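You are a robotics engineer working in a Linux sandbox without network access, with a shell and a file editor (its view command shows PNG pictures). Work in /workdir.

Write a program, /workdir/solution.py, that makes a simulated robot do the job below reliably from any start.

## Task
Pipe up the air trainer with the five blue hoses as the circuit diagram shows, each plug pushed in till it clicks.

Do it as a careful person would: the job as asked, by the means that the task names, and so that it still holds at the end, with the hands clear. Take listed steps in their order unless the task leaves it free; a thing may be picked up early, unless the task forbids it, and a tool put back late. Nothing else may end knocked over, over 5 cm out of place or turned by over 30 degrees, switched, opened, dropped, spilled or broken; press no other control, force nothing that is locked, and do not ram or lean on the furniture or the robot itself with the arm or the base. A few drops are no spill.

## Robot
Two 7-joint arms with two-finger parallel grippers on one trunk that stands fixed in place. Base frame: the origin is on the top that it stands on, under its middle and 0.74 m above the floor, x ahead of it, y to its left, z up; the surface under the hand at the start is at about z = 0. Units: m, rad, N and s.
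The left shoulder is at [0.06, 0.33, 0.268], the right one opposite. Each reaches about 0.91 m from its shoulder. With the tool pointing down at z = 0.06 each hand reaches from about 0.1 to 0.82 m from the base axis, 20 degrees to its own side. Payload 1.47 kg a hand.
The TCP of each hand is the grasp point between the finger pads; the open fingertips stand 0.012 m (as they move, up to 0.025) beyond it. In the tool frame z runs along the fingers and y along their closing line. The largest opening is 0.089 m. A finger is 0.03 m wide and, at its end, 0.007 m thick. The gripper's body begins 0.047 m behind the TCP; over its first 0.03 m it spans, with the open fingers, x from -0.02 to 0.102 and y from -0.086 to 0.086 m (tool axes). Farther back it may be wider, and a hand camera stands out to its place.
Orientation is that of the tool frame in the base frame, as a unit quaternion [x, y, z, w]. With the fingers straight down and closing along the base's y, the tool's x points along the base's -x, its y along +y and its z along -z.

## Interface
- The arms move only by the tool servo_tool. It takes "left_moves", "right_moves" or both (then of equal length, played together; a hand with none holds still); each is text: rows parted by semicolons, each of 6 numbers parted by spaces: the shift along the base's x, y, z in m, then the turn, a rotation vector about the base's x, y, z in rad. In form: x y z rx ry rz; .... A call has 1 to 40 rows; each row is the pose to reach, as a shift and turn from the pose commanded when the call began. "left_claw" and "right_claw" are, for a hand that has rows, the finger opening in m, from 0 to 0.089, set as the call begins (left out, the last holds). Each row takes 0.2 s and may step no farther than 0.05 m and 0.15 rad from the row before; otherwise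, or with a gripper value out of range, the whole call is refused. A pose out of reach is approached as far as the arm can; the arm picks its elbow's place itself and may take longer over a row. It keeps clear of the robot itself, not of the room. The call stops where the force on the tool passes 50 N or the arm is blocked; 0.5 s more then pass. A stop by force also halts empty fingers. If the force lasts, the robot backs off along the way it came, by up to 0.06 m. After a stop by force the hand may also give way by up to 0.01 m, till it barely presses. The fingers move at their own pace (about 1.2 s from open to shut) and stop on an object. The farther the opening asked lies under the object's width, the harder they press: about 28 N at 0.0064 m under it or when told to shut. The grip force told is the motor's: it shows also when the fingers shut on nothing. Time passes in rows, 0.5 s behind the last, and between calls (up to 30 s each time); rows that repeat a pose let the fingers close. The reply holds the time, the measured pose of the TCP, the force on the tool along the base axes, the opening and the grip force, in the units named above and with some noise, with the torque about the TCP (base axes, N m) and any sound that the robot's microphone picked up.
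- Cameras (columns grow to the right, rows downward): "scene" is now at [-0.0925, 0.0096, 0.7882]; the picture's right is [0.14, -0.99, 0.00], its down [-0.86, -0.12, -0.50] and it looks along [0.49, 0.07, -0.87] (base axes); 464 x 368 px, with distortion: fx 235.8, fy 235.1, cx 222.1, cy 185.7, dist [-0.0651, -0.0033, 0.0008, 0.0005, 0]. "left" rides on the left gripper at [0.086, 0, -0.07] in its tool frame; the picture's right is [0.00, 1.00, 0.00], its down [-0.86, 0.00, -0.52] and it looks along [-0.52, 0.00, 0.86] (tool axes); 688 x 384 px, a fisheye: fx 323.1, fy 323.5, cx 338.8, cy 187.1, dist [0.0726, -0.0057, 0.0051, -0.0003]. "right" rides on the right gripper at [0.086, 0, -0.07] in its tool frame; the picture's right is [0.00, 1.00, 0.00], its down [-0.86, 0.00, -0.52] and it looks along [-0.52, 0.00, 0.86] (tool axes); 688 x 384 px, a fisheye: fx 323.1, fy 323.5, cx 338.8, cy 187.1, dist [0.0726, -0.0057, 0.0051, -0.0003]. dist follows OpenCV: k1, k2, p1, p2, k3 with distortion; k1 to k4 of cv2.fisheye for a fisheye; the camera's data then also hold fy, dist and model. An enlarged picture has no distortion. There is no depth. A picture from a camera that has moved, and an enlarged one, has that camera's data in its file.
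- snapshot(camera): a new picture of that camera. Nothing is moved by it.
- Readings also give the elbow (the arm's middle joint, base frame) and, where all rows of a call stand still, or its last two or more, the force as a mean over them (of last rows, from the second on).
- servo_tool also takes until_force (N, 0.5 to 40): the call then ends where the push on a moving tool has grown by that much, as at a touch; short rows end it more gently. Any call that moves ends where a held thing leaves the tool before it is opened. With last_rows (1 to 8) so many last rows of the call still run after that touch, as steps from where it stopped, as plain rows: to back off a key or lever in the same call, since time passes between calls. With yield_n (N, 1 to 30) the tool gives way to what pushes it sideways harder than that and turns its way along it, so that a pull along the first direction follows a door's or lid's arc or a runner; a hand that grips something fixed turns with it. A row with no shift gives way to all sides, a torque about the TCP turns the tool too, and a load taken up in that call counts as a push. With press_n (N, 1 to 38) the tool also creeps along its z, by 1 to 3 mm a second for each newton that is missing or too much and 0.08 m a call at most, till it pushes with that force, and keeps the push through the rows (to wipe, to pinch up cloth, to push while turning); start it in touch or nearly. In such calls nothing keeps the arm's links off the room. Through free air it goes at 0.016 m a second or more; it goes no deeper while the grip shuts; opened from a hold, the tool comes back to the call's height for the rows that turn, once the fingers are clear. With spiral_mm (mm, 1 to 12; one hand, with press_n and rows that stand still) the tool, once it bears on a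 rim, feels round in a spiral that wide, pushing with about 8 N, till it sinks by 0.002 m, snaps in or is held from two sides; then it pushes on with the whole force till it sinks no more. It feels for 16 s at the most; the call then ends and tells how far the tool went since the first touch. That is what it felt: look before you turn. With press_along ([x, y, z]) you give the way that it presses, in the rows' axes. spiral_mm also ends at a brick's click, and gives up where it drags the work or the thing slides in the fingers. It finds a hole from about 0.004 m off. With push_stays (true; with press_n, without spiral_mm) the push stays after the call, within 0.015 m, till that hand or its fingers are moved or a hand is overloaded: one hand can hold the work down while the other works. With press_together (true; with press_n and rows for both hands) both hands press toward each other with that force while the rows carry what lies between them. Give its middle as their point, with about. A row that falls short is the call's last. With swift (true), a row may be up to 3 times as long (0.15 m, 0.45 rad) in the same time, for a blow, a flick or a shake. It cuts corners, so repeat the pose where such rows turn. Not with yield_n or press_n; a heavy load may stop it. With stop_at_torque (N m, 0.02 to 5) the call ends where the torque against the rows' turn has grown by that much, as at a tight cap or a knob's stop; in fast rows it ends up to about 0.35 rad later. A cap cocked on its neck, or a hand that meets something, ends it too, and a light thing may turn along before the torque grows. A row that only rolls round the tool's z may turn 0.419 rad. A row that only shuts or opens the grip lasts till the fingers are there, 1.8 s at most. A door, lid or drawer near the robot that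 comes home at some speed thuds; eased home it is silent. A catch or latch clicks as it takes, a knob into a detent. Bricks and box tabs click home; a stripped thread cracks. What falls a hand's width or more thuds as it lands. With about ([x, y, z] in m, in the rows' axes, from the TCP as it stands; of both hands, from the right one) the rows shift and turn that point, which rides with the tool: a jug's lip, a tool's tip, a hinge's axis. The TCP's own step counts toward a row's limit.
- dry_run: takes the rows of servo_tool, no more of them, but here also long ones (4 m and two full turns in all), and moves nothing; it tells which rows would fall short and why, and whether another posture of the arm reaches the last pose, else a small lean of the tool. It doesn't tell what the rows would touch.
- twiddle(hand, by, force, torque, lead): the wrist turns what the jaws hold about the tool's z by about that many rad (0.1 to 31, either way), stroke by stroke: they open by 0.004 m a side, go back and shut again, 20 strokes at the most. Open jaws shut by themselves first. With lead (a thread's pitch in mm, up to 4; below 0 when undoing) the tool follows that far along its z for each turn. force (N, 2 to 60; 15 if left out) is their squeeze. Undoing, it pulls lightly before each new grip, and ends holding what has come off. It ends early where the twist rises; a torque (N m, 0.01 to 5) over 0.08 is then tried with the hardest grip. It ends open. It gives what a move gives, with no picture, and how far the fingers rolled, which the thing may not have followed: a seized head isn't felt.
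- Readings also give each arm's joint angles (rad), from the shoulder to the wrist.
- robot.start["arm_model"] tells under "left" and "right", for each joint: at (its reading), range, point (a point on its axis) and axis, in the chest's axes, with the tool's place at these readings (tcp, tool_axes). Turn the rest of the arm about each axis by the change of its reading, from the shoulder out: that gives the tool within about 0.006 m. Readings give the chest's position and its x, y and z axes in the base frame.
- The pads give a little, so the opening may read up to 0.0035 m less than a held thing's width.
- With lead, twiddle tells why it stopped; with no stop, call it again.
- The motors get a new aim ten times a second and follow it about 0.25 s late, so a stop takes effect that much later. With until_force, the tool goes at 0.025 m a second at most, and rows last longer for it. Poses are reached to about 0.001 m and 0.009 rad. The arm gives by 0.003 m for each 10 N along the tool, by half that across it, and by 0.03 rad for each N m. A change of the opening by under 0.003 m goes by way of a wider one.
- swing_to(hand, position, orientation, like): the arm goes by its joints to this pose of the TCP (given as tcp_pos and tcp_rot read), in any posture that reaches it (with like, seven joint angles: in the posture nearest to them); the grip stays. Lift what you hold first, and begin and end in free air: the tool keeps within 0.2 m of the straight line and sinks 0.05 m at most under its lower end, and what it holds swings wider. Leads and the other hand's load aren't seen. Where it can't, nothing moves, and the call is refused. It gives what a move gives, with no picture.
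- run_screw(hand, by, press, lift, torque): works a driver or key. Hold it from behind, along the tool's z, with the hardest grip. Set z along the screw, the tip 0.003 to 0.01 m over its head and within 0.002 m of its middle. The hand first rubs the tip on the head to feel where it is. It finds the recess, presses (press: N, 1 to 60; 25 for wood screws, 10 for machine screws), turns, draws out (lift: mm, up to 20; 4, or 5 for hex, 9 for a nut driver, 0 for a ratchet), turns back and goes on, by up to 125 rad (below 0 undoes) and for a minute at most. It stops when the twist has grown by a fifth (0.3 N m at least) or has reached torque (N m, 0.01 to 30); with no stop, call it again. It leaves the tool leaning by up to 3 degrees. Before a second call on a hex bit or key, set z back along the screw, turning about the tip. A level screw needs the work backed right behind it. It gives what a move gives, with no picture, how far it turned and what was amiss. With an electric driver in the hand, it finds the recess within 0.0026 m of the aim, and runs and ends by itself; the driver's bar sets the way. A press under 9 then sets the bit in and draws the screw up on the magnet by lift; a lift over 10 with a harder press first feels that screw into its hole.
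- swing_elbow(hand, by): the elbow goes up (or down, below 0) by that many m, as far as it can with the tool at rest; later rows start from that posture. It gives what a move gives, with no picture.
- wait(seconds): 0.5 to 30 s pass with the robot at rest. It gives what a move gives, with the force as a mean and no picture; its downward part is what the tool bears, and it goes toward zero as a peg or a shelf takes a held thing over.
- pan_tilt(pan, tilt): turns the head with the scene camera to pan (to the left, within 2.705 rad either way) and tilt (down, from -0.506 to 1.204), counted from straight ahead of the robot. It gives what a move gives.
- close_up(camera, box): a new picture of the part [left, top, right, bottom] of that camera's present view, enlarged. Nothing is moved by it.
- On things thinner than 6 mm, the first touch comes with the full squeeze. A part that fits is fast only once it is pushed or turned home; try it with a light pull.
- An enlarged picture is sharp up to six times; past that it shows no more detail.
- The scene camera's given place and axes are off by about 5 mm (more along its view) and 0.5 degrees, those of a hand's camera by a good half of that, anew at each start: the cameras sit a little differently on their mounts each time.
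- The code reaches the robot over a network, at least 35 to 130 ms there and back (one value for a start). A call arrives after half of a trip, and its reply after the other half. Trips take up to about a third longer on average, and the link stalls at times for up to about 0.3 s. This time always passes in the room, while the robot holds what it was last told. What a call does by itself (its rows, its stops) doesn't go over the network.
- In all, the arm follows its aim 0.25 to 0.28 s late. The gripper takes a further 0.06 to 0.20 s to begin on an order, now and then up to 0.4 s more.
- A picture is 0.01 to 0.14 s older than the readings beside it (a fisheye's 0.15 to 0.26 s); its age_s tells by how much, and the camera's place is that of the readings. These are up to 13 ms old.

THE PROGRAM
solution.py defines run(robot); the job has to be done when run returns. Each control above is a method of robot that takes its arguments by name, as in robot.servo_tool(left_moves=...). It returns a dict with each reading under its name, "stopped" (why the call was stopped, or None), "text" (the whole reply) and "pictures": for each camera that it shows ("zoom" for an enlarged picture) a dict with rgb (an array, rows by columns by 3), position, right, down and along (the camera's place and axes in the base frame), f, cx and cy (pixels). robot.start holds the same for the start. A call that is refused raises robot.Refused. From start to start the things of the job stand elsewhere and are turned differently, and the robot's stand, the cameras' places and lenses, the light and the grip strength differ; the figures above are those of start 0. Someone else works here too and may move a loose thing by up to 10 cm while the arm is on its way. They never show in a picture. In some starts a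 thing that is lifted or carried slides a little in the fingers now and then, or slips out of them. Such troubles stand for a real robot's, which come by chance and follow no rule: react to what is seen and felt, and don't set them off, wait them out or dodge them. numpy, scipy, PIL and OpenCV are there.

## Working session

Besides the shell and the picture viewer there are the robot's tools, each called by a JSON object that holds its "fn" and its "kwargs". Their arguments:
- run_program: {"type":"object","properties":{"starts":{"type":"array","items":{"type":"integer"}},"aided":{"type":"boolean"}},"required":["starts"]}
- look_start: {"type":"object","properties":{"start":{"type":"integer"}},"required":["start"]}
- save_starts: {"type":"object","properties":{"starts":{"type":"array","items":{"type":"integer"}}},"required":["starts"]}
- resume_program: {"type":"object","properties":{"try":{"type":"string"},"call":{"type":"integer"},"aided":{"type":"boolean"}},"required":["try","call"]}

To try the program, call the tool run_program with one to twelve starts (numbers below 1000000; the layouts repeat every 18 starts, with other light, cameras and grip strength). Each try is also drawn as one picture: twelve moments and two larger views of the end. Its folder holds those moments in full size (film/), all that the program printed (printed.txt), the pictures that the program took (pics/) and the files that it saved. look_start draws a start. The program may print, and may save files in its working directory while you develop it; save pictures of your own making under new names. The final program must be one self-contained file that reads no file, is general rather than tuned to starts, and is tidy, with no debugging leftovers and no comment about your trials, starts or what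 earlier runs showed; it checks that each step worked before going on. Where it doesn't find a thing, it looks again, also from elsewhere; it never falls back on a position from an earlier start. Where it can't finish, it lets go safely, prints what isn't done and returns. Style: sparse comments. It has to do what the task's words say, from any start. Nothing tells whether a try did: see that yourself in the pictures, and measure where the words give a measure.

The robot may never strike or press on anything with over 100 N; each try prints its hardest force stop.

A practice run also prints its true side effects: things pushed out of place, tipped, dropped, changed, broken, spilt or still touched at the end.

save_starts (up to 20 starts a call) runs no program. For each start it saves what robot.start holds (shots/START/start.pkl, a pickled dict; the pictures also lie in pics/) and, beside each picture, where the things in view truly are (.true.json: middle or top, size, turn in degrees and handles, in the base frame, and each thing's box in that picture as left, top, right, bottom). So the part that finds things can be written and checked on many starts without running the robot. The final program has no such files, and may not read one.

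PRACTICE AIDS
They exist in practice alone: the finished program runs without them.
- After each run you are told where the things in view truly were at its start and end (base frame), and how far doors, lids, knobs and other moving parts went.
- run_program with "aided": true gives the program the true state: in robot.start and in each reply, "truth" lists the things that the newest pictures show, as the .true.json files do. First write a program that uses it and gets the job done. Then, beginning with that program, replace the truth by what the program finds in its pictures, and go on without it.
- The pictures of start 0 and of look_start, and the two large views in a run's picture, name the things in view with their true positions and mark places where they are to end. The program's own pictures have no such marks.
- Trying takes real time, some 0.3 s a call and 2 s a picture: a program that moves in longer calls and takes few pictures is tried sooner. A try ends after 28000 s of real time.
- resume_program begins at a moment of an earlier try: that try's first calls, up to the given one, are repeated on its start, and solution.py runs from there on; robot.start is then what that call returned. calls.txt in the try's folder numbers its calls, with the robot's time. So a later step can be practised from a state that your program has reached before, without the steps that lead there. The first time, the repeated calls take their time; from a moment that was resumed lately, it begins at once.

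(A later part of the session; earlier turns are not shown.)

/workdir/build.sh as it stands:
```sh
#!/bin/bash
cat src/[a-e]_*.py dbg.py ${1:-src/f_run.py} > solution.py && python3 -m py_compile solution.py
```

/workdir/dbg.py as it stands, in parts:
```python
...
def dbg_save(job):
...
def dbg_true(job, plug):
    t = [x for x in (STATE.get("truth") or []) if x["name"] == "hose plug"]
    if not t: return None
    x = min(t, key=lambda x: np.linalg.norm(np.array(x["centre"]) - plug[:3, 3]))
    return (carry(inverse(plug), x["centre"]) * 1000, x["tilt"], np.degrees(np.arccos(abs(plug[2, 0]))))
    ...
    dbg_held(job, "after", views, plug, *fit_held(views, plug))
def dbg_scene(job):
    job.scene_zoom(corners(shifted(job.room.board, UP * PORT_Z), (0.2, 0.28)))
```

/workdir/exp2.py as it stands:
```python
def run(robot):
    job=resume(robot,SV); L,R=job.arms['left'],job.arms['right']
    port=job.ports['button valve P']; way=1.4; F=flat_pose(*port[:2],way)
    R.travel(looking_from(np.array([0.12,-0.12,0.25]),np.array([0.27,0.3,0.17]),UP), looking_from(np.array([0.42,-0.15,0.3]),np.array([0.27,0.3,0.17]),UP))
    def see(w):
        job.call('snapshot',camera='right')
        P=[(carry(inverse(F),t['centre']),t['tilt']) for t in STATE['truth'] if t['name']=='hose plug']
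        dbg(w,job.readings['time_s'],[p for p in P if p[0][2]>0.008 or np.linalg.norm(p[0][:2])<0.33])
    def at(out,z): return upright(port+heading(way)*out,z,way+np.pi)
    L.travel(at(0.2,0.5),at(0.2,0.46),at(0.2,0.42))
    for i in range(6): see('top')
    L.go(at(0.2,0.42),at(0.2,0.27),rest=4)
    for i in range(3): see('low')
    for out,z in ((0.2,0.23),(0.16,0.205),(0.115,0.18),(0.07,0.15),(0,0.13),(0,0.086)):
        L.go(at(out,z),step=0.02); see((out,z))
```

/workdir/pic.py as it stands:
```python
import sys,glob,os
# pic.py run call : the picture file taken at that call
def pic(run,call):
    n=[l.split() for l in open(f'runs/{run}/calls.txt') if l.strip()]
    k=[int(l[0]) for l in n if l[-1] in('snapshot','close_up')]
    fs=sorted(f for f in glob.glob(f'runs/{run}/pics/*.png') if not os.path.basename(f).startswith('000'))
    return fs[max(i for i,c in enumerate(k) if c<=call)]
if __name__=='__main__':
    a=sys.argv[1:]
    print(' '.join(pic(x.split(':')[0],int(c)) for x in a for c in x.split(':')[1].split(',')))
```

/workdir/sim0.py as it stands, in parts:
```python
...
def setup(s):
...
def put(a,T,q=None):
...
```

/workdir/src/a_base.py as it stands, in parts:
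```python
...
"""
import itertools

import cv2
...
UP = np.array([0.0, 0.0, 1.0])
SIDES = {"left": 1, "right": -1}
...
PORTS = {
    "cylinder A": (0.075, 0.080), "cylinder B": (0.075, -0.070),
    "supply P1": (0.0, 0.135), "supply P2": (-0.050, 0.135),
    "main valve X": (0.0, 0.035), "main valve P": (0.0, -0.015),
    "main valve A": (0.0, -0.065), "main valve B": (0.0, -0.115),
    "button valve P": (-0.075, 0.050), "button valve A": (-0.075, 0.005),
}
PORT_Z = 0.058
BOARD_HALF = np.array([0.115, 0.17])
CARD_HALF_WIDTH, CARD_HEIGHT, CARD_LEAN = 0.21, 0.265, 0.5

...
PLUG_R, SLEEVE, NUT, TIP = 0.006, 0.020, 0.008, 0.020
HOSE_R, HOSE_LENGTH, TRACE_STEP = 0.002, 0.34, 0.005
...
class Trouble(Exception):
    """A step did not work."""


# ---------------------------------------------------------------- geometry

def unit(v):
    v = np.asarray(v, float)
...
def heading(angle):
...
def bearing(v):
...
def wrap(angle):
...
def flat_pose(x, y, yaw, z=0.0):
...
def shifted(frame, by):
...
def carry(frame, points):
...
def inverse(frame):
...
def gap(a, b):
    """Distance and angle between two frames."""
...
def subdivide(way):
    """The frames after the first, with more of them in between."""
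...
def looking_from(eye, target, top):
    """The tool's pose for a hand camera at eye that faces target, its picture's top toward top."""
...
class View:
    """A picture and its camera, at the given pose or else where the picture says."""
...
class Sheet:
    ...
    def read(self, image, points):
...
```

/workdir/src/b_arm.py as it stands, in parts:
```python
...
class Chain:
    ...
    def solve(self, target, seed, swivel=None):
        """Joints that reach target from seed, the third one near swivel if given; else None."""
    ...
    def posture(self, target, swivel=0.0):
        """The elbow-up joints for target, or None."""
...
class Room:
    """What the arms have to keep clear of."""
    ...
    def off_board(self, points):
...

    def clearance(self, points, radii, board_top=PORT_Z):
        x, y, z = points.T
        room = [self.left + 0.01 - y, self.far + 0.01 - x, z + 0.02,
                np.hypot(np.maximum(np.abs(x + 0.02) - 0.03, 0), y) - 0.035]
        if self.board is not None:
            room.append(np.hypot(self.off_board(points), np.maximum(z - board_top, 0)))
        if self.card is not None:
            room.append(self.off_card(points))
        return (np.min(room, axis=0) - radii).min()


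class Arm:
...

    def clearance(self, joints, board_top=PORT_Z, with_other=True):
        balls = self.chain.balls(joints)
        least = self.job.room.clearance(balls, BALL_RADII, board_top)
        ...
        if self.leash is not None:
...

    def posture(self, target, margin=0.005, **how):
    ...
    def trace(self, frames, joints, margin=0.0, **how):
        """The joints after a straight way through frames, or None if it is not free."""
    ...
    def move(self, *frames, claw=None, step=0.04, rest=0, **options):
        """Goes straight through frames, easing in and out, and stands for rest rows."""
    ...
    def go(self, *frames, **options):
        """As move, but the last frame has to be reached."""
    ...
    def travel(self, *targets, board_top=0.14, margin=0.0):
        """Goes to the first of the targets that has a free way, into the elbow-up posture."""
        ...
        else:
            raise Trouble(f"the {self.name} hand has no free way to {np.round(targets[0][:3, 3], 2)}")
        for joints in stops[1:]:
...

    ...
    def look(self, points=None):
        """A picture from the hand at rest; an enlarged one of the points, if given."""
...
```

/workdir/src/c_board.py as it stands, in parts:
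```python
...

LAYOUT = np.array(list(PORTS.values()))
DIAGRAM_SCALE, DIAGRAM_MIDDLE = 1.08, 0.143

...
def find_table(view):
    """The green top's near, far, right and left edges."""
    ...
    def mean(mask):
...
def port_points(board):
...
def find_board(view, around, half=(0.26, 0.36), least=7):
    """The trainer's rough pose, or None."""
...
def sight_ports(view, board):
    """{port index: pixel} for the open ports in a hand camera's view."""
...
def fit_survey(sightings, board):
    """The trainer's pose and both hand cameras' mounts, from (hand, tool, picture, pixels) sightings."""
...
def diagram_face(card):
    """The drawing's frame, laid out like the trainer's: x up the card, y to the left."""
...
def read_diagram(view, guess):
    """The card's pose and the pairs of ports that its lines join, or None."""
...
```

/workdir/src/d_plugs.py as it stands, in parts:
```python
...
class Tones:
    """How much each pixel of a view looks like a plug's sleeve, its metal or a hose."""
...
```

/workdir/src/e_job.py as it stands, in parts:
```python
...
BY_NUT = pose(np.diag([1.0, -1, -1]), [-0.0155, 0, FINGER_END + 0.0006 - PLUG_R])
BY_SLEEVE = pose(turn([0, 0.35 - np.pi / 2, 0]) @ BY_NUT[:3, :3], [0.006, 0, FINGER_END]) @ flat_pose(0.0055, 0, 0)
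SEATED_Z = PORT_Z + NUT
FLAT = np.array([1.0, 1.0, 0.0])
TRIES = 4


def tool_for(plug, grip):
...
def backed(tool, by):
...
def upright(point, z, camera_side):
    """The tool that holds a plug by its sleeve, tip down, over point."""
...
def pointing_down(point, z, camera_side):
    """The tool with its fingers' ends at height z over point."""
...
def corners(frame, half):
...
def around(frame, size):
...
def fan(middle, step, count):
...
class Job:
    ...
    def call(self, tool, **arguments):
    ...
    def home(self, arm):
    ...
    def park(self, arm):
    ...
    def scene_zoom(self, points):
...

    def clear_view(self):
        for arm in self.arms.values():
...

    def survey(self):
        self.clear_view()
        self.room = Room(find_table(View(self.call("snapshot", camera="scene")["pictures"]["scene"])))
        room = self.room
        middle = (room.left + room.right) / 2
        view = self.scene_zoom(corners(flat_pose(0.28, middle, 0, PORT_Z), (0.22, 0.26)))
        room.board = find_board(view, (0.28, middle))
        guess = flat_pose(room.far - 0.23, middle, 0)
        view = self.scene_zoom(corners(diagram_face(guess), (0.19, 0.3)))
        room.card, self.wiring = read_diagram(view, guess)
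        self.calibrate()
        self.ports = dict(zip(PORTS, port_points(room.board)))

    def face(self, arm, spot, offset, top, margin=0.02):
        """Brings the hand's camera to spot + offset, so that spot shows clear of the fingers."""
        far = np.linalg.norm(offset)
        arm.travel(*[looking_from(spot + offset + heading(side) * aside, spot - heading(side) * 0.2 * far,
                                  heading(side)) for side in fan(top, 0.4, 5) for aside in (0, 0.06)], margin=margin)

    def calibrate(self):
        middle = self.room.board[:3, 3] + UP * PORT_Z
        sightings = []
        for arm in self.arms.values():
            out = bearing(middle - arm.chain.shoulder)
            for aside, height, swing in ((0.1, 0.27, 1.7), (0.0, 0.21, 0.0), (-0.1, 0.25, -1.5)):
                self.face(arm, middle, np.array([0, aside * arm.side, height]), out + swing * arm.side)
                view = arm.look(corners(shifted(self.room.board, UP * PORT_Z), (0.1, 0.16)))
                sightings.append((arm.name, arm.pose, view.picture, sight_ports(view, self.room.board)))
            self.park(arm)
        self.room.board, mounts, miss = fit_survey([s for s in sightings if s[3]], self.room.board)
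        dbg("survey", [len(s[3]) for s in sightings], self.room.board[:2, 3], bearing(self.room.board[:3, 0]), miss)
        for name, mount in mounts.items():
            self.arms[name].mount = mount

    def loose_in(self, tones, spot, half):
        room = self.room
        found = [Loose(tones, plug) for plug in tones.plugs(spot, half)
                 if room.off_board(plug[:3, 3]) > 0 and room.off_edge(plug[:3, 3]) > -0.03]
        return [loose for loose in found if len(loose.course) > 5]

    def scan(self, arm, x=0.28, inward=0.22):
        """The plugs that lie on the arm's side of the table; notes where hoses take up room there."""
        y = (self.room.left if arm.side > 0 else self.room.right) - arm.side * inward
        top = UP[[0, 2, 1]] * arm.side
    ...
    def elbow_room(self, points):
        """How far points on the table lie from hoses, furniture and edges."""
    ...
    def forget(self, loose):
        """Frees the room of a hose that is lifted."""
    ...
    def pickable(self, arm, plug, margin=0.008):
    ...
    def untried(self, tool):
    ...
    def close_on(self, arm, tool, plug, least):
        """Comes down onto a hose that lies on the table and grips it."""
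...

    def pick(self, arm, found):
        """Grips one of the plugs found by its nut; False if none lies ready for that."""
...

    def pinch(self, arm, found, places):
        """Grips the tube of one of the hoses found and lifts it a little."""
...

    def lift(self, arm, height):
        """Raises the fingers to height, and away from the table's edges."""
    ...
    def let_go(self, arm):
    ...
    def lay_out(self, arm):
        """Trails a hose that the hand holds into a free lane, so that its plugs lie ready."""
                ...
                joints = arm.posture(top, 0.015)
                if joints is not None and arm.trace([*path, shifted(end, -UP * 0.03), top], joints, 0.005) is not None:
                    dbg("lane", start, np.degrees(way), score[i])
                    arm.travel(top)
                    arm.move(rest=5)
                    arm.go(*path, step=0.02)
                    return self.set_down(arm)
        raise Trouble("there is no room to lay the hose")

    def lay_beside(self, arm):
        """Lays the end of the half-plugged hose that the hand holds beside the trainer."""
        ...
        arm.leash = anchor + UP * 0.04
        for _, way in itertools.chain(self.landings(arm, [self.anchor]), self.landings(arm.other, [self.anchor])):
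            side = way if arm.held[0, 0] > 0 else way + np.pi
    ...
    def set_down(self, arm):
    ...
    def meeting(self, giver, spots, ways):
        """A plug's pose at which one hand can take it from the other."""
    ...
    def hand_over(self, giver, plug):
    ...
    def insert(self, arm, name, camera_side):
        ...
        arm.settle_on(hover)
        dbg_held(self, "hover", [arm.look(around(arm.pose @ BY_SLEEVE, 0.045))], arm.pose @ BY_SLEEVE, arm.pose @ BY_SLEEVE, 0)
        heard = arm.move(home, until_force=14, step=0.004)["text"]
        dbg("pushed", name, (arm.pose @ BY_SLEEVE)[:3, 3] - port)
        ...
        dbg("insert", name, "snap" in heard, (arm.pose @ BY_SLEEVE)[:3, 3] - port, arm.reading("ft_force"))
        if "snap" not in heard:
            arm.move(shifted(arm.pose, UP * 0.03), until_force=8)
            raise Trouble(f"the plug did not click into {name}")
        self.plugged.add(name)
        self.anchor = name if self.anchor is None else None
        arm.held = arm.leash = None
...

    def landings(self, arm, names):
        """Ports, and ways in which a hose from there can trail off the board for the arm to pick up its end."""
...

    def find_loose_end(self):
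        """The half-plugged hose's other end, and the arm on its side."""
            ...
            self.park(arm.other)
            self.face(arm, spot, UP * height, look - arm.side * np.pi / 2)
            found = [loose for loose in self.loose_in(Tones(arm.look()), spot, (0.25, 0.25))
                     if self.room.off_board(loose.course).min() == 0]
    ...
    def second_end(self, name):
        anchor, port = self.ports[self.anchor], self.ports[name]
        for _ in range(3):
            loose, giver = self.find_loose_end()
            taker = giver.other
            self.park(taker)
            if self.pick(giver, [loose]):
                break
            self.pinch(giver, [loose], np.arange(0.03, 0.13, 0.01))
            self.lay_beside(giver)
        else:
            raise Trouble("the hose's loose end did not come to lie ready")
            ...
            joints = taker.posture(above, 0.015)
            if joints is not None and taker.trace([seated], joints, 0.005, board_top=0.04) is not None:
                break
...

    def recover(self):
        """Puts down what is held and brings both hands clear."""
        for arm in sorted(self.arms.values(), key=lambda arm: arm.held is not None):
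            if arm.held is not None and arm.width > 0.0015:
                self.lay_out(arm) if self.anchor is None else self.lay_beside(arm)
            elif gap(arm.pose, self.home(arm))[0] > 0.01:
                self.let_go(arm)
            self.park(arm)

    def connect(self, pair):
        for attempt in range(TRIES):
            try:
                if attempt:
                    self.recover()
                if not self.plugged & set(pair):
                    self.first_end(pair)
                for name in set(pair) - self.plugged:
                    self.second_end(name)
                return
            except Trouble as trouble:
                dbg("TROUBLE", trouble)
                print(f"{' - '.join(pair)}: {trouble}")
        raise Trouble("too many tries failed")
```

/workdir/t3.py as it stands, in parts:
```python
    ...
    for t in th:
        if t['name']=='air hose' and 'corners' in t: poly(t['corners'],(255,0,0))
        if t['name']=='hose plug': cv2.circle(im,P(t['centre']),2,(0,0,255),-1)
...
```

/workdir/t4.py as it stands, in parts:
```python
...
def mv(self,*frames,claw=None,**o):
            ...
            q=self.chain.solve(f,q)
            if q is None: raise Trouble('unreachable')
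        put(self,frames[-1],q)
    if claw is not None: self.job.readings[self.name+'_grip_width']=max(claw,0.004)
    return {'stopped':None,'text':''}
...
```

View /workdir/tmp/a.png

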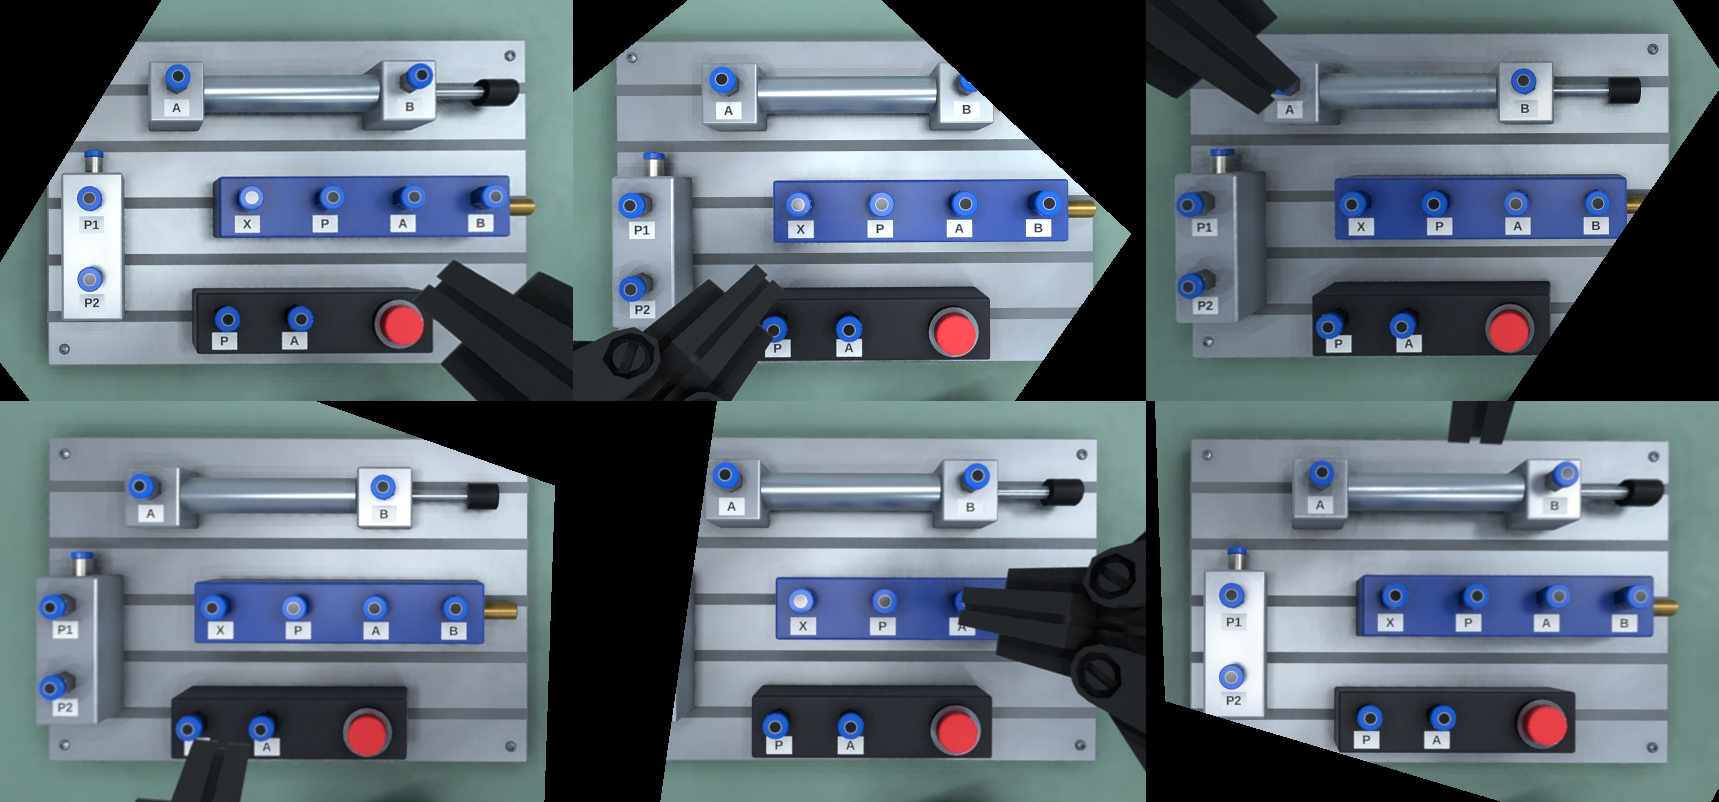

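```bash
cd /workdir && cp -r src tmp/src_023 && python3 - <<'E'
import re
def sub(f,a,b,n=1):
    s=open(f).read(); assert s.count(a)>=1,(f,a); open(f,'w').write(s.replace(a,b) if n==0 else s.replace(a,b,n))
A,B,E='src/a_base.py','src/b_arm.py','src/e_job.py'
sub(A,'''BOARD_HALF = np.array([0.115, 0.17])
''','''BOARD_HALF, PLATE_Z, BLOCK_Z = np.array([0.115, 0.17]), 0.015, 0.046
BLOCKS = np.array([  # lowest and highest corner: cylinder, supply, main valve, button valve, red button
    [[0.050, -0.157, 0], [0.096, 0.105, BLOCK_Z]], [[-0.082, 0.113, 0], [0.035, 0.157, BLOCK_Z]],
    [[-0.027, -0.165, 0], [0.014, 0.057, BLOCK_Z]], [[-0.106, -0.088, 0], [-0.060, 0.072, BLOCK_Z]],
    [[-0.105, -0.085, 0], [-0.060, -0.040, 0.066]]])
''')
sub(B,'''    def clearance(self, points, radii, board_top=PORT_Z):
        x, y, z = points.T
        room = [self.left + 0.01 - y, self.far + 0.01 - x, z + 0.02,
                np.hypot(np.maximum(np.abs(x + 0.02) - 0.03, 0), y) - 0.035]
        if self.board is not None:
            room.append(np.hypot(self.off_board(points), np.maximum(z - board_top, 0)))
''','''    def off_parts(self, points):
        """How far points lie from the trainer's blocks and ports."""
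        local = carry(inverse(self.board), points)[..., None, :]
        blocks = np.linalg.norm(local - np.clip(local, BLOCKS[:, 0], BLOCKS[:, 1]), axis=-1)
        ports = np.hypot(np.maximum(np.linalg.norm(local[..., :2] - LAYOUT, axis=-1) - 0.008, 0),
                         np.maximum(local[..., 2] - PORT_Z, 0))
        return np.minimum(blocks.min(-1), ports.min(-1))

    def clearance(self, points, radii, board_top):
        x, y, z = points.T
        room = [self.left + 0.01 - y, self.far + 0.01 - x, z + 0.02,
                np.hypot(np.maximum(np.abs(x + 0.02) - 0.03, 0), y) - 0.035]
        if self.board is not None:
            room += [np.hypot(self.off_board(points), np.maximum(z - board_top, 0)), self.off_parts(points)]
''')
sub(B,'def clearance(self, joints, board_top=PORT_Z, with_other=True):','def clearance(self, joints, board_top=PLATE_Z, with_other=True):')
sub('src/c_board.py','LAYOUT = np.array(list(PORTS.values()))\n','')
sub(A,'PORT_Z = 0.058\n','LAYOUT, PORT_Z = np.array(list(PORTS.values())), 0.058\n')
s=open(E).read()
i=s.index('    def pick(self, arm, found):'); j=s.index('    def pinch(self')
s=s[:i]+'''    def ready(self, arm, found):
        """The one of the plugs found that lies best for a grip by its nut, or None."""
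        for loose in sorted(found, key=lambda loose: (loose.hemmed, not loose.whole)):
            if self.untried(tool_for(loose.plug, BY_NUT)) and self.pickable(arm, loose.plug):
                return loose
        return None

    def pick(self, arm, loose):
        """Grips a plug by its nut; False if a close look shows it gone or hemmed in."""
        tool = tool_for(loose.plug, BY_NUT)
        arm.travel(backed(tool, 0.08))
        arm.move(backed(tool, 0.08), claw=0.024, rest=1)
        seen = [near for near in self.loose_in(Tones(arm.look(around(loose.plug, 0.07))), tool[:3, 3], (0.05, 0.05))
                if gap(near.plug, loose.plug)[0] < 0.012 and gap(near.plug, loose.plug)[1] < 0.4]
        dbg("pick", arm.name, loose.plug[:2, 3], [(n.plug[:2, 3], np.degrees(bearing(n.plug[:3, 0])), n.hemmed) for n in seen])
        if not seen or seen[0].hemmed:
            self.missed.append(tool)
            arm.move(claw=0.0)
            return False
        self.close_on(arm, tool_for(seen[0].plug, BY_NUT), seen[0].plug, 0.008)
        self.forget(loose)
        return True

'''+s[j:]
i=s.index('    def landings(self'); j=s.index('    def find_loose_end(self')
s=s[:i]+'''    def landings(self, arm, names, distances):
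        """(port, way, distance) for a hose's loose end to lie beside the trainer, ready for the arm; best first."""
        options = []
        for name, way, far in itertools.product(names, arm.side * np.arange(0.4, 2.9, 0.1), distances):
            strip = self.ports[name] * FLAT + heading(way) * (far + np.array([[-0.06], [-0.015], [0.03]]))
            free, off = self.elbow_room(strip).min(), self.room.off_board(strip[0])
            if off > 0.01:
                options.append((min(free, 0.06) + 0.2 * min(off, 0.1) - 0.1 * abs(far - 0.25), name, way, far))
        for score, name, way, far in sorted(options, key=lambda option: -option[0]):
            spots = [self.ports[name] + heading(way) * min(far + more, 0.29) for more in (-0.015, 0.025)]
            if all(self.pickable(arm, flat_pose(*spot[:2], way, PLUG_R), 0.015) for spot in spots):
                dbg_landing(name, way, far, score)
                yield name, way, far

    def approach(self, arm, pair):
        """(port, camera side, way, path) for the arm to land a hose's loose end and bring its plug over a port."""
        for picker, count in ((arm, 1), (arm, 3), (arm.other, 3)):
            for name, way, far in itertools.islice(self.landings(picker, pair, (0.22, 0.25, 0.28, 0.31)), 12 * count):
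                for side in fan(way + np.pi, 0.35, count):
                    over = self.ports[name] + heading(way) * far + heading(side) * HANG_ASIDE
                    path = [upright(over, TOUCH_Z + more, side) for more in (0.125, 0.025, -0.03)]
                    path.append(upright(self.ports[name], 0.445 - far, side))
                    joints = arm.posture(path[0], 0.01, with_other=False)
                    seated = upright(self.ports[name], SEATED_Z, side)
                    if joints is not None and arm.trace([*path, seated], joints, with_other=False) is not None:
                        dbg("approach", arm.name, name, way, far, wrap(side - way - np.pi), STATE["landing"])
                        return name, side, way, path
        raise Trouble("there is no room for the hose's loose end")

    def fetch(self, giver):
        """Picks up a plug of a hose on the giver's side; False if none lies there."""
        for _ in range(8):
            found = self.scan(giver) or self.scan(giver, 0.5, 0.3)
            if not found:
                return False
            loose = self.ready(giver, found)
            if loose is None:
                self.pinch(giver, found, fan(HOSE_LENGTH / 2, TRACE_STEP, 27))
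                self.lay_out(giver)
            elif self.pick(giver, loose):
                self.stock[giver.name] -= 2
                return True
        raise Trouble("no plug came to lie ready")

    def first_end(self, pair):
        middle = np.mean([PORTS[name][1] for name in pair])
        for giver in sorted(self.arms.values(), key=lambda arm: (self.stock[arm.name] <= 0, arm.side * middle)):
            taker = giver.other
            self.scan(taker)
            self.park(taker)
            if self.fetch(giver):
                break
            self.park(giver)
        else:
            raise Trouble("no loose hose is in view")
        self.lift(giver, HOSE_LENGTH + 0.04)
        name, side, way, path = self.approach(taker, pair)
        y = np.clip(self.room.board[1, 3] + giver.side * 0.25, -0.25, 0.25)
        spots = [[x, y - giver.side * inward, z] for z in (0.5, 0.44) for inward in (0, 0.05, 0.1) for x in (0.33, 0.38)]
        self.hand_over(giver, self.meeting(giver, spots, fan(giver.side * 1.4, 0.3, 2)))
        taker.travel(shifted(path[0], UP * 0.08), shifted(path[0], UP * 0.04), path[0])
        taker.go(*path[:2], rest=4)
        taker.go(path[2], step=TOUCH_STEP)
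        taker.go(path[3], step=0.02)
        self.loose_end = self.ports[name] * FLAT + heading(way) * 0.26
        self.insert(taker, name, side)

'''+s[j:]
open(E,'w').write(s)
sub(E,'TRIES = 4\n','''TRIES = 8

# A hose held by its upright plug: how far aside its other end hangs, and at what height that meets the table.
# Lowered slowly, the end brushes the table and stops swinging.
HANG_ASIDE, TOUCH_Z, TOUCH_STEP = 0.045, 0.295, 0.0025
''')
sub(E,'for _, way in itertools.chain(self.landings(arm, [self.anchor]), self.landings(arm.other, [self.anchor])):',
 'for _, way, _ in itertools.chain(*[self.landings(picker, [self.anchor], [0.27]) for picker in (arm, arm.other)]):')
sub(E,'''            if self.pick(giver, [loose]):
                break
            self.pinch(giver, [loose], np.arange(0.03, 0.13, 0.01))
            self.lay_beside(giver)
''','''            if self.ready(giver, [loose]) is None:
                self.pinch(giver, [loose], np.arange(0.03, 0.13, 0.01))
                self.lay_beside(giver)
            elif self.pick(giver, loose):
                break
''')
sub(E,'''        for _ in range(3):
            loose, giver''','''        for _ in range(6):
            loose, giver''')
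sub(E,'joints, 0.005, board_top=0.04) is not None','joints, 0.005) is not None')
sub('dbg.py','def dbg_scene','def dbg_landing(*a): STATE["landing"]=a[-1]\ndef dbg_scene')
E
grep -n "hang\b" src/e_job.py; cat > t9.py <<'E'
# kinematic mock of the whole job over sampled board poses
import sys
exec(open('sim0.py').read())
STATE={}
V=int(sys.argv[3]) if len(sys.argv)>3 else 0
def dbg(*a):
    if V or a[0]=='approach': print('    ',*[np.round(x,3) if isinstance(x,(np.ndarray,float)) else x for x in a if not isinstance(x,list)])
def dbg_landing(*a): STATE['landing']=a[-1]
def dbg_held(*a): pass
def mv(self,*frames,claw=None,**o):
    if frames:
        q=self.joints
        for f in subdivide([self.pose,*frames]):
            q=self.chain.solve(f,q)
            if q is None: raise Trouble('unreachable')
        put(self,frames[-1],q)
    if claw is not None: self.job.readings[self.name+'_grip_width']=max(claw,0.012)
    return {'stopped':None,'text':'snap'}
Arm.move=mv
Arm.swing=lambda self,t,q: put(self,t,q) or True
Arm.look=lambda self,points=None: None
fit_held=lambda views,plug:(plug,2)
PAIRS=[('supply P2','button valve P'),('main valve X','button valve A'),('supply P1','main valve P'),('cylinder A','main valve A'),('cylinder B','main valve B')]
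class L: pass
def lo(plug):
    l=L(); l.plug=plug; l.hemmed=False; l.whole=True; return l
def fetch(self,giver):
    if self.n[giver.name]==0: return False
    self.n[giver.name]-=1; self.stock[giver.name]=2*self.n[giver.name]
    put(giver,pointing_down([0.35,self.room.board[1,3]+giver.side*0.4],0,-giver.side*1.57)); return True
Job.fetch=fetch; Job.scan=lambda self,arm:None
def fle(self):
    a=self.ports[self.anchor]*FLAT; way=bearing(self.loose_end-a)
    spot=a+heading(way)*0.19; arm=self.arms["left" if spot[1] > self.room.board[1,3] else "right"]
    self.park(arm.other); self.face(arm, spot, UP * 0.3, way - arm.side * np.pi / 2)
    p=a+heading(way+rng.normal()*0.08)*0.265
    return lo(flat_pose(*p[:2],way+rng.normal()*0.2,PLUG_R)),arm
Job.find_loose_end=fle
def pick(self,arm,loose):
    tool=tool_for(loose.plug,BY_NUT); arm.travel(backed(tool,0.08)); arm.go(tool); arm.held=BY_NUT; return True
Job.pick=pick
def pinch(self,*a): raise Trouble('not pickable')
Job.pinch=pinch
for k in range(int(sys.argv[1]),int(sys.argv[2])):
    rng=np.random.default_rng(k); s=k%18
    job,th=setup(s); m=job.room; mid=(m.left+m.right)/2; m.near=m.far-0.8
    m.board=flat_pose(m.far-0.23-rng.uniform(0.13,0.22),mid+rng.uniform(-0.04,0.04),rng.choice([-1,1])*rng.uniform(0.1,0.35))
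    job.ports=dict(zip(PORTS,port_points(m.board))); job.n={'left':2,'right':3}
    pts=np.array([[*c[:2],0] for t in th if t['name']=='air hose' and 'corners' in t for c in t['corners']]+[t['centre'] for t in th if t['name']=='hose plug'])
    job.strewn={'left':pts[pts[:,1]>mid],'right':pts[pts[:,1]<mid]}
    print('k',k,m.board[:2,3].round(3),round(bearing(m.board[:3,0]),2),flush=True)
    for pair in PAIRS:
        t=time.time()
        try:
            job.first_end(pair)
            for name in set(pair)-job.plugged: job.second_end(name)
        except Trouble as e:
            print('  TROUBLE',pair,e); job.anchor=None
        for a in job.arms.values(): put(a,job.home(a)); a.held=a.leash=None
        if time.time()-t>5: print('  slow',round(time.time()-t))
E
(timeout 550 python3 t9.py 0 18 > tmp/o1.txt 2>&1 &  timeout 550 python3 t9.py 18 36 > tmp/o2.txt 2>&1; wait); cat tmp/o1.txt | head -70; grep -c approach tmp/o1.txt tmp/o2.txt; grep -hE "^k|TROUBLE|slow" tmp/o1.txt tmp/o2.txt | grep -B1 -E "TROUBLE|slow"
```

```text
264:        hang, across = max(place, HOSE_LENGTH - place) + 0.015, place > 0.05
265:        self.lift(arm, hang + 0.03)
272:                                for ahead in np.linspace(-0.02, hang * 0.8, 6) for side in (-1, 0, 1)]))
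281:                top, touch = (pointing_down(start, hang + more, side) for more in (0.05, -0.03))
282:                end = pointing_down(start + heading(way) * hang * 0.85, 0.03, side)
k 0 [0.313 0.074] -0.1
     approach left supply P2 0.7 0.25 0.0 0.08
     approach left main valve X 1.2 0.31 -0.0 0.074
     approach left supply P1 0.9 0.25 0.0 0.08
     approach right main valve A -1.4 0.28 0.0 0.077
     approach right main valve B -1.1 0.25 0.0 0.08
k 1 [0.284 0.024] -0.34
     approach left supply P2 0.6 0.25 0.0 0.08
     approach left main valve X 1.0 0.31 0.0 0.074
     approach left supply P1 0.7 0.25 0.0 0.08
     approach right main valve A -1.4 0.28 0.0 0.074
     approach right main valve B -1.3 0.25 0.0 0.08
k 2 [ 0.354 -0.032] -0.12
     approach left supply P2 1.0 0.25 0.0 0.08
     approach left main valve X 2.8 0.28 -0.0 0.077
  TROUBLE ('main valve X', 'button valve A') the left hand has no free way to [0.21 0.06 0.23]
     approach left supply P1 1.2 0.25 -0.0 0.08
     approach right main valve A -1.3 0.25 0.0 0.074
     approach right main valve B -1.1 0.25 0.0 0.08
k 3 [0.354 0.013] -0.25
     approach left supply P2 0.9 0.25 0.0 0.08
     approach left main valve X 1.3 0.31 0.0 0.074
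     approach left supply P1 1.1 0.25 0.0 0.08
     approach right main valve A -1.3 0.28 0.0 0.074
     approach right main valve B -1.2 0.25 0.0 0.08
k 4 [ 0.245 -0.108] 0.12
     approach left supply P2 0.9 0.25 0.35 0.08
     approach left main valve X 1.4 0.31 0.35 0.074
     approach left supply P1 0.9 0.25 0.35 0.08
     approach right main valve A -1.4 0.28 0.0 0.077
     approach right main valve B -0.9 0.25 0.0 0.08
k 5 [0.25  0.009] -0.17
     approach left supply P2 0.7 0.25 0.0 0.08
     approach left main valve X 1.1 0.31 0.0 0.074
     approach left supply P1 0.7 0.25 0.0 0.08
     approach right main valve A -1.3 0.28 0.0 0.076
     approach right main valve B -1.2 0.25 0.0 0.08
k 6 [ 0.334 -0.075] 0.19
     approach left supply P2 1.0 0.25 0.0 0.08
     approach left main valve X 1.5 0.31 0.0 0.074
     approach left supply P1 1.0 0.25 0.0 0.08
     approach right main valve A -1.2 0.28 0.0 0.077
     approach right main valve B -1.2 0.25 0.0 0.08
k 7 [0.222 0.014] 0.16
     approach left supply P2 0.9 0.25 0.0 0.079
     approach left main valve X 1.3 0.31 0.0 0.073
  TROUBLE ('main valve X', 'button valve A') not pickable
     approach left supply P1 1.0 0.25 0.0 0.08
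     approach right main valve A -1.1 0.28 0.0 0.077
     approach right main valve B -1.1 0.25 0.0 0.08
k 8 [0.225 0.019] -0.3
     approach left supply P2 0.7 0.25 0.0 0.08
     approach left main valve X 1.1 0.31 0.0 0.074
     approach left supply P1 0.9 0.25 0.0 0.08
     approach right main valve A -1.2 0.31 0.0 0.074
     approach right cylinder B -1.3 0.25 0.0 0.077
k 9 [0.26  0.022] -0.29
     approach left supply P2 0.6 0.25 0.0 0.08
     approach left main valve X 1.0 0.31 0.0 0.074
     approach left supply P1 0.8 0.25 0.0 0.08
     approach right main valve A -1.4 0.31 0.0 0.074
  TROUBLE ('cylinder A', 'main valve A') not pickable
     approach right main valve B -1.3 0.25 0.0 0.08
k 10 [0.284 0.015] 0.14
     approach left supply P2 1.0 0.25 0.0 0.08
     approach left main valve X 1.4 0.31 0.0 0.074
     approach left supply P1 1.0 0.25 0.0 0.08
     approach right main valve A -1.4 0.25 0.0 0.077
     approach right main valve B -1.2 0.25 0.0 0.08
k 11 [ 0.314 -0.02 ] 0.11
tmp/o1.txt:90
tmp/o2.txt:90
k 2 [ 0.354 -0.032] -0.12
  TROUBLE ('main valve X', 'button valve A') the left hand has no free way to [0.21 0.06 0.23]
--
k 7 [0.222 0.014] 0.16
  TROUBLE ('main valve X', 'button valve A') not pickable
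--
k 9 [0.26  0.022] -0.29
  TROUBLE ('cylinder A', 'main valve A') not pickable
--
k 17 [ 0.19  -0.039] -0.19
  TROUBLE ('supply P2', 'button valve P') not pickable
--
k 27 [0.275 0.024] 0.18
  TROUBLE ('main valve X', 'button valve A') not pickable
--
k 31 [ 0.293 -0.007] 0.22
  TROUBLE ('main valve X', 'button valve A') not pickable
--
k 35 [ 0.236 -0.015] 0.34
  TROUBLE ('supply P2', 'button valve P') not pickable
  TROUBLE ('main valve X', 'button valve A') not pickable
```

```bash
cd /workdir && cat > t10.py <<'E'
exec(open('sim0.py').read())
job,th=setup(7); m=job.room; m.board=flat_pose(0.222,0.014,0.16)
arm=job.arms['left']; print(arm.chain.limits.round(2).T)
S=2400
im=np.full((1100,1100,3),255,np.uint8)
def P(p): return (int((0.55-p[1])*S),int((0.53-p[0])*S))
cv2.polylines(im,[np.array([P(p) for p in corners(m.board,BOARD_HALF)[[0,1,3,2]]])],True,(0,0,0))
cv2.circle(im,P(arm.chain.shoulder),int(.06*S),(128,128,128),-1)
for x in np.arange(0.12,0.52,0.03):
    for y in np.arange(0.14,0.54,0.03):
        for a in np.arange(0,6.28,np.pi/8):
            ok=job.pickable(arm,flat_pose(x,y,a,PLUG_R))
            p=np.array([x,y,0])
            cv2.line(im,P(p),P(p+heading(a)*0.012),(0,160,0) if ok else (0,0,255),2)
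cv2.imwrite('tmp/a.png',cv2.resize(im,None,fx=.7,fy=.7,interpolation=cv2.INTER_AREA))
E
python3 t10.py
```

```text
[[-2.98 -1.95 -2.98  0.02 -2.98 -1.59 -2.98]
 [ 2.98  1.99  2.98  3.09  2.98  3.04  2.98]]
```

View /workdir/tmp/a.png

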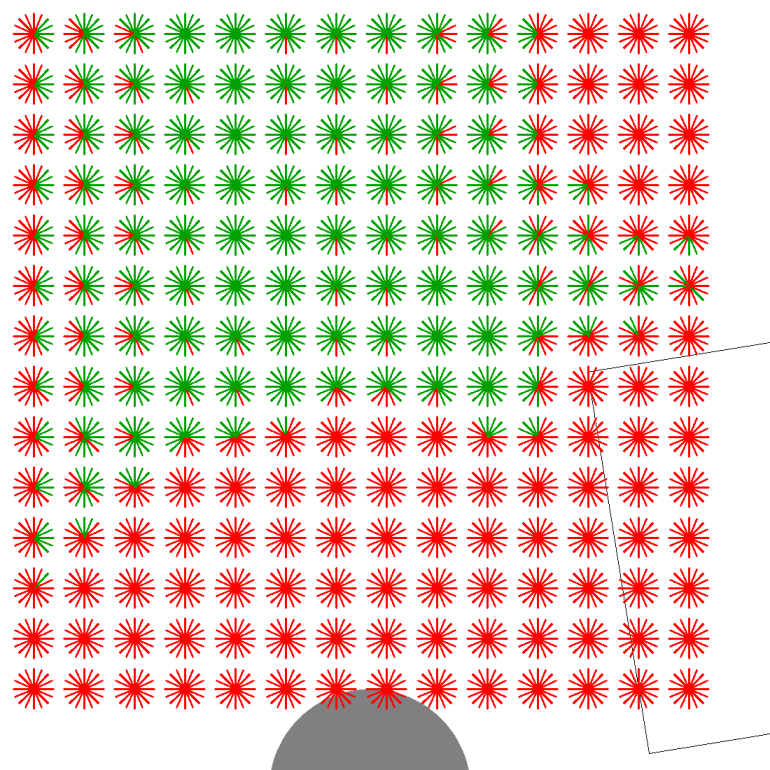

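```bash
cd /workdir && cat > ed.py <<'E'
def sub(f,a,b,n=1):
    s=open(f).read(); assert s.count(a)>=1,(f,a); open(f,'w').write(s.replace(a,b) if n==0 else s.replace(a,b,n))
def cut(f,a,b,new):
    s=open(f).read(); i=s.index(a); j=s.index(b,i) if b else len(s); open(f,'w').write(s[:i]+new+s[j:])
A,B,C,D,E,F=['src/'+n+'.py' for n in ('a_base','b_arm','c_board','d_plugs','e_job','f_run')]
E
python3 - <<'E'
exec(open('ed.py').read())
sub(E,'''                options.append((min(free, 0.06) + 0.2 * min(off, 0.1) - 0.1 * abs(far - 0.25), name, way, far))
''','''                awkward = 0.1 * abs(far - 0.25) + 0.04 * max(abs(way) - 1.7, 0)
                options.append((min(free, 0.06) + 0.2 * min(off, 0.1) - awkward, name, way, far))
''')
sub(E,'''            spots = [self.ports[name] + heading(way) * min(far + more, 0.29) for more in (-0.015, 0.025)]
            if all(self.pickable(arm, flat_pose(*spot[:2], way, PLUG_R), 0.015) for spot in spots):
''','''            spots = [self.ports[name] + heading(way + aside) * 0.265 for aside in (-0.12, 0.12)]
            if all(self.pickable(arm, flat_pose(*spot[:2], way, PLUG_R), 0.012) for spot in spots):
''')
sub(E,'''                top, touch = (pointing_down(start, hang + more, side) for more in (0.05, -0.03))
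''','''                top, low, touch = (pointing_down(start, hang + more, side) for more in (0.05, 0.02, -0.03))
''')
sub(E,'''                    arm.move(rest=5)
                    arm.go(*path, step=0.02)
''','''                    arm.go(low, rest=4)
                    arm.go(touch, step=TOUCH_STEP)
                    arm.go(*path[1:], step=0.02)
''')
cut(E,'    def clear_view(self):','    def face(self','''    def survey(self):
        for arm in self.arms.values():
            here = arm.pose
            arm.go(shifted(here, [min(0.38 - here[0, 3], 0), 0, 0.40 - here[2, 3]]), claw=0.0)
            self.park(arm)
        for pan, tilt in ((0.0, 1.0), (0.15, 0.85), (-0.15, 0.9), (0.0, 1.15), (0.0, 0.7)):
            self.call("pan_tilt", pan=pan, tilt=tilt)
            room = Room(find_table(View(self.call("snapshot", camera="scene")["pictures"]["scene"])))
            middle = (room.left + room.right) / 2
            room.board = find_board(self.scene_zoom(corners(flat_pose(0.28, middle, 0, PORT_Z), (0.22, 0.26))),
                                    (0.28, middle))
            guess = flat_pose(room.far - 0.23, middle, 0)
            diagram = read_diagram(self.scene_zoom(corners(diagram_face(guess), (0.19, 0.3))), guess)
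            dbg("survey look", pan, tilt, room.board is not None, diagram is not None)
            if room.board is not None and diagram is not None:
                room.card, self.wiring = diagram
                self.room = room
                return self.calibrate()
        raise Trouble("the trainer or its diagram is not in view")

''')
cut(E,'    def calibrate(self):','    def loose_in(self','''    def calibrate(self):
        """Measures the ports' places and the hand cameras' mounts together."""
        middle = self.room.board[:3, 3] + UP * PORT_Z
        sightings = []
        for higher in (0, 0.04, 0.08):
            for arm in self.arms.values():
                out = bearing(middle - arm.chain.shoulder)
                for aside, height, swing in ((0.1, 0.27, 1.7), (0.0, 0.21, 0.0), (-0.1, 0.25, -1.5)):
                    if self.face(arm, middle, np.array([0, aside * arm.side, height + higher]), out + swing * arm.side):
                        view = arm.look(corners(shifted(self.room.board, UP * PORT_Z), (0.1, 0.16)))
                        pixels = sight_ports(view, self.room.board)
                        sightings += [(arm.name, arm.pose, view.picture, pixels)] * (len(pixels) > 2)
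                self.park(arm)
            if all(sum(sighting[0] == name for sighting in sightings) > 1 for name in SIDES):
                board, mounts, miss = fit_survey(sightings, self.room.board)
                dbg("survey", [len(s[3]) for s in sightings], board[:2, 3], bearing(board[:3, 0]), miss)
                if miss < 1:
                    self.room.board, self.ports = board, dict(zip(PORTS, port_points(board)))
                    for name, mount in mounts.items():
                        self.arms[name].mount = mount
                    return
        raise Trouble("the ports could not be measured")

''')
cut(E,'    def face(self','    def calibrate(self','''    def face(self, arm, spot, offset, top):
        """Brings the hand's camera to spot + offset, so that spot shows clear of the fingers; False if it cannot."""
        short = 0.2 * np.linalg.norm(offset)
        tools = [looking_from(spot + offset + heading(side) * aside, spot - heading(side) * short, heading(side))
                 for side in fan(top, 0.4, 5) for aside in (0, 0.06)]
        try:
            arm.travel(*tools, margin=0.02)
        except NoWay:
            return False
        return True

''')
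sub(A,'''    """A step did not work."""
''','''    """A step did not work."""


class NoWay(Trouble):
    """A hand has no free way to where it should go."""
''')
sub(B,'raise Trouble(f"the {self.name} hand has no free way','raise NoWay(f"the {self.name} hand has no free way')
sub(E,'''            self.face(arm, spot, UP * height, look - arm.side * np.pi / 2)
''','''            if not self.face(arm, spot, UP * height, look - arm.side * np.pi / 2):
                continue
''')
sub(E,'''        if "snap" not in heard:
            arm.move(shifted(arm.pose, UP * 0.03), until_force=8)
            raise Trouble(f"the plug did not click into {name}")
''','''        if "snap" not in heard:
            arm.move(shifted(arm.pose, UP * 0.03), until_force=8, step=0.004)
            if (arm.pose @ BY_SLEEVE)[2, 3] > SEATED_Z + 0.005:
                raise Trouble(f"the plug did not click into {name}")
''')
cut(E,'    def recover(self):',None,'''    def recover(self):
        """Puts down what is held and brings both hands clear."""
        for arm in sorted(self.arms.values(), key=lambda arm: arm.held is not None):
            if arm.held is not None and arm.width > 0.0015:
                self.lay_out(arm) if self.anchor is None else self.lay_beside(arm)
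            elif gap(arm.pose, self.home(arm))[0] > 0.01:
                self.let_go(arm)
            self.park(arm)

    def connect(self, pair):
        for attempt in range(TRIES):
            try:
                if attempt:
                    self.recover()
                if not self.plugged & set(pair):
                    self.first_end(pair)
                for name in set(pair) - self.plugged:
                    self.second_end(name)
                for arm in self.arms.values():
                    self.park(arm)
                return
            except Trouble as trouble:
                dbg("TROUBLE", trouble)
                print(f"{' - '.join(pair)}: {trouble}")
        raise Trouble("too many tries failed")

    def leave(self):
        """Lets go of whatever is still held, as low as can be, and brings both hands clear."""
        with contextlib.suppress(Trouble):
            return self.recover()
        for arm in self.arms.values():
            with contextlib.suppress(Trouble):
                if arm.held is not None:
                    self.set_down(arm)
                self.park(arm)


''')
sub(A,'import itertools\n','import contextlib\nimport itertools\n')
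open(F,'w').write('''def run(robot):
    job = Job(robot)
    try:
        job.survey()
        dbg_save(job)
        # From the near left on, so that the arcs of earlier hoses are out of the way of later ones.
        for pair in sorted(job.wiring, key=lambda pair: np.add(*[PORTS[name] for name in pair]) @ [1, -0.1]):
            job.connect(pair)
            dbg_scene(job)
    except Trouble as trouble:
        dbg("GIVE UP", trouble)
        job.leave()
        print(f"Not done ({trouble}). Without a plug: {', '.join(name for name in PORTS if name not in job.plugged)}.")
    else:
        print("All five hoses have clicked in at both ends.")
''')
sub(E,'''        dbg_held(self, "hover", [arm.look(around(arm.pose @ BY_SLEEVE, 0.045))], arm.pose @ BY_SLEEVE, arm.pose @ BY_SLEEVE, 0)
''','')
E
grep -h "survey" runs/019*/log.txt; ./build.sh; (timeout 550 python3 t9.py 0 18 > tmp/o1.txt 2>&1 &  timeout 550 python3 t9.py 18 36 > tmp/o2.txt 2>&1; wait); grep -c approach tmp/o1.txt tmp/o2.txt; grep -hE "^k|TROUBLE|slow" tmp/o1.txt tmp/o2.txt | grep -B1 -E "TROUBLE|slow"; grep -h approach tmp/o[12].txt | awk '{print $NF}' | sort -n | head -12 | xargs
```

```text
#30 survey (10, 8, 9, 10, 8, 8) [0.3287 0.1286] 0.2362 0.3938
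#30 survey (10, 8, 9, 10, 6, 10) [0.2222 0.0103] -0.3243 0.2807
#30 survey (10, 8, 9, 9, 7, 8) [0.3271 -0.0297] -0.2657 0.2447
#30 survey (10, 8, 10, 10, 8, 9) [0.1942 -0.0437] 0.0838 0.3016
#30 survey (10, 8, 9, 10, 6, 10) [0.2487 -0.0513] -0.3025 0.3437
#30 survey (10, 7, 10, 10, 6, 10) [0.207 0.0076] -0.1735 0.1965
tmp/o1.txt:90
tmp/o2.txt:90
0.069 0.069 0.072 0.072 0.073 0.073 0.073 0.073 0.073 0.074 0.074 0.074
```

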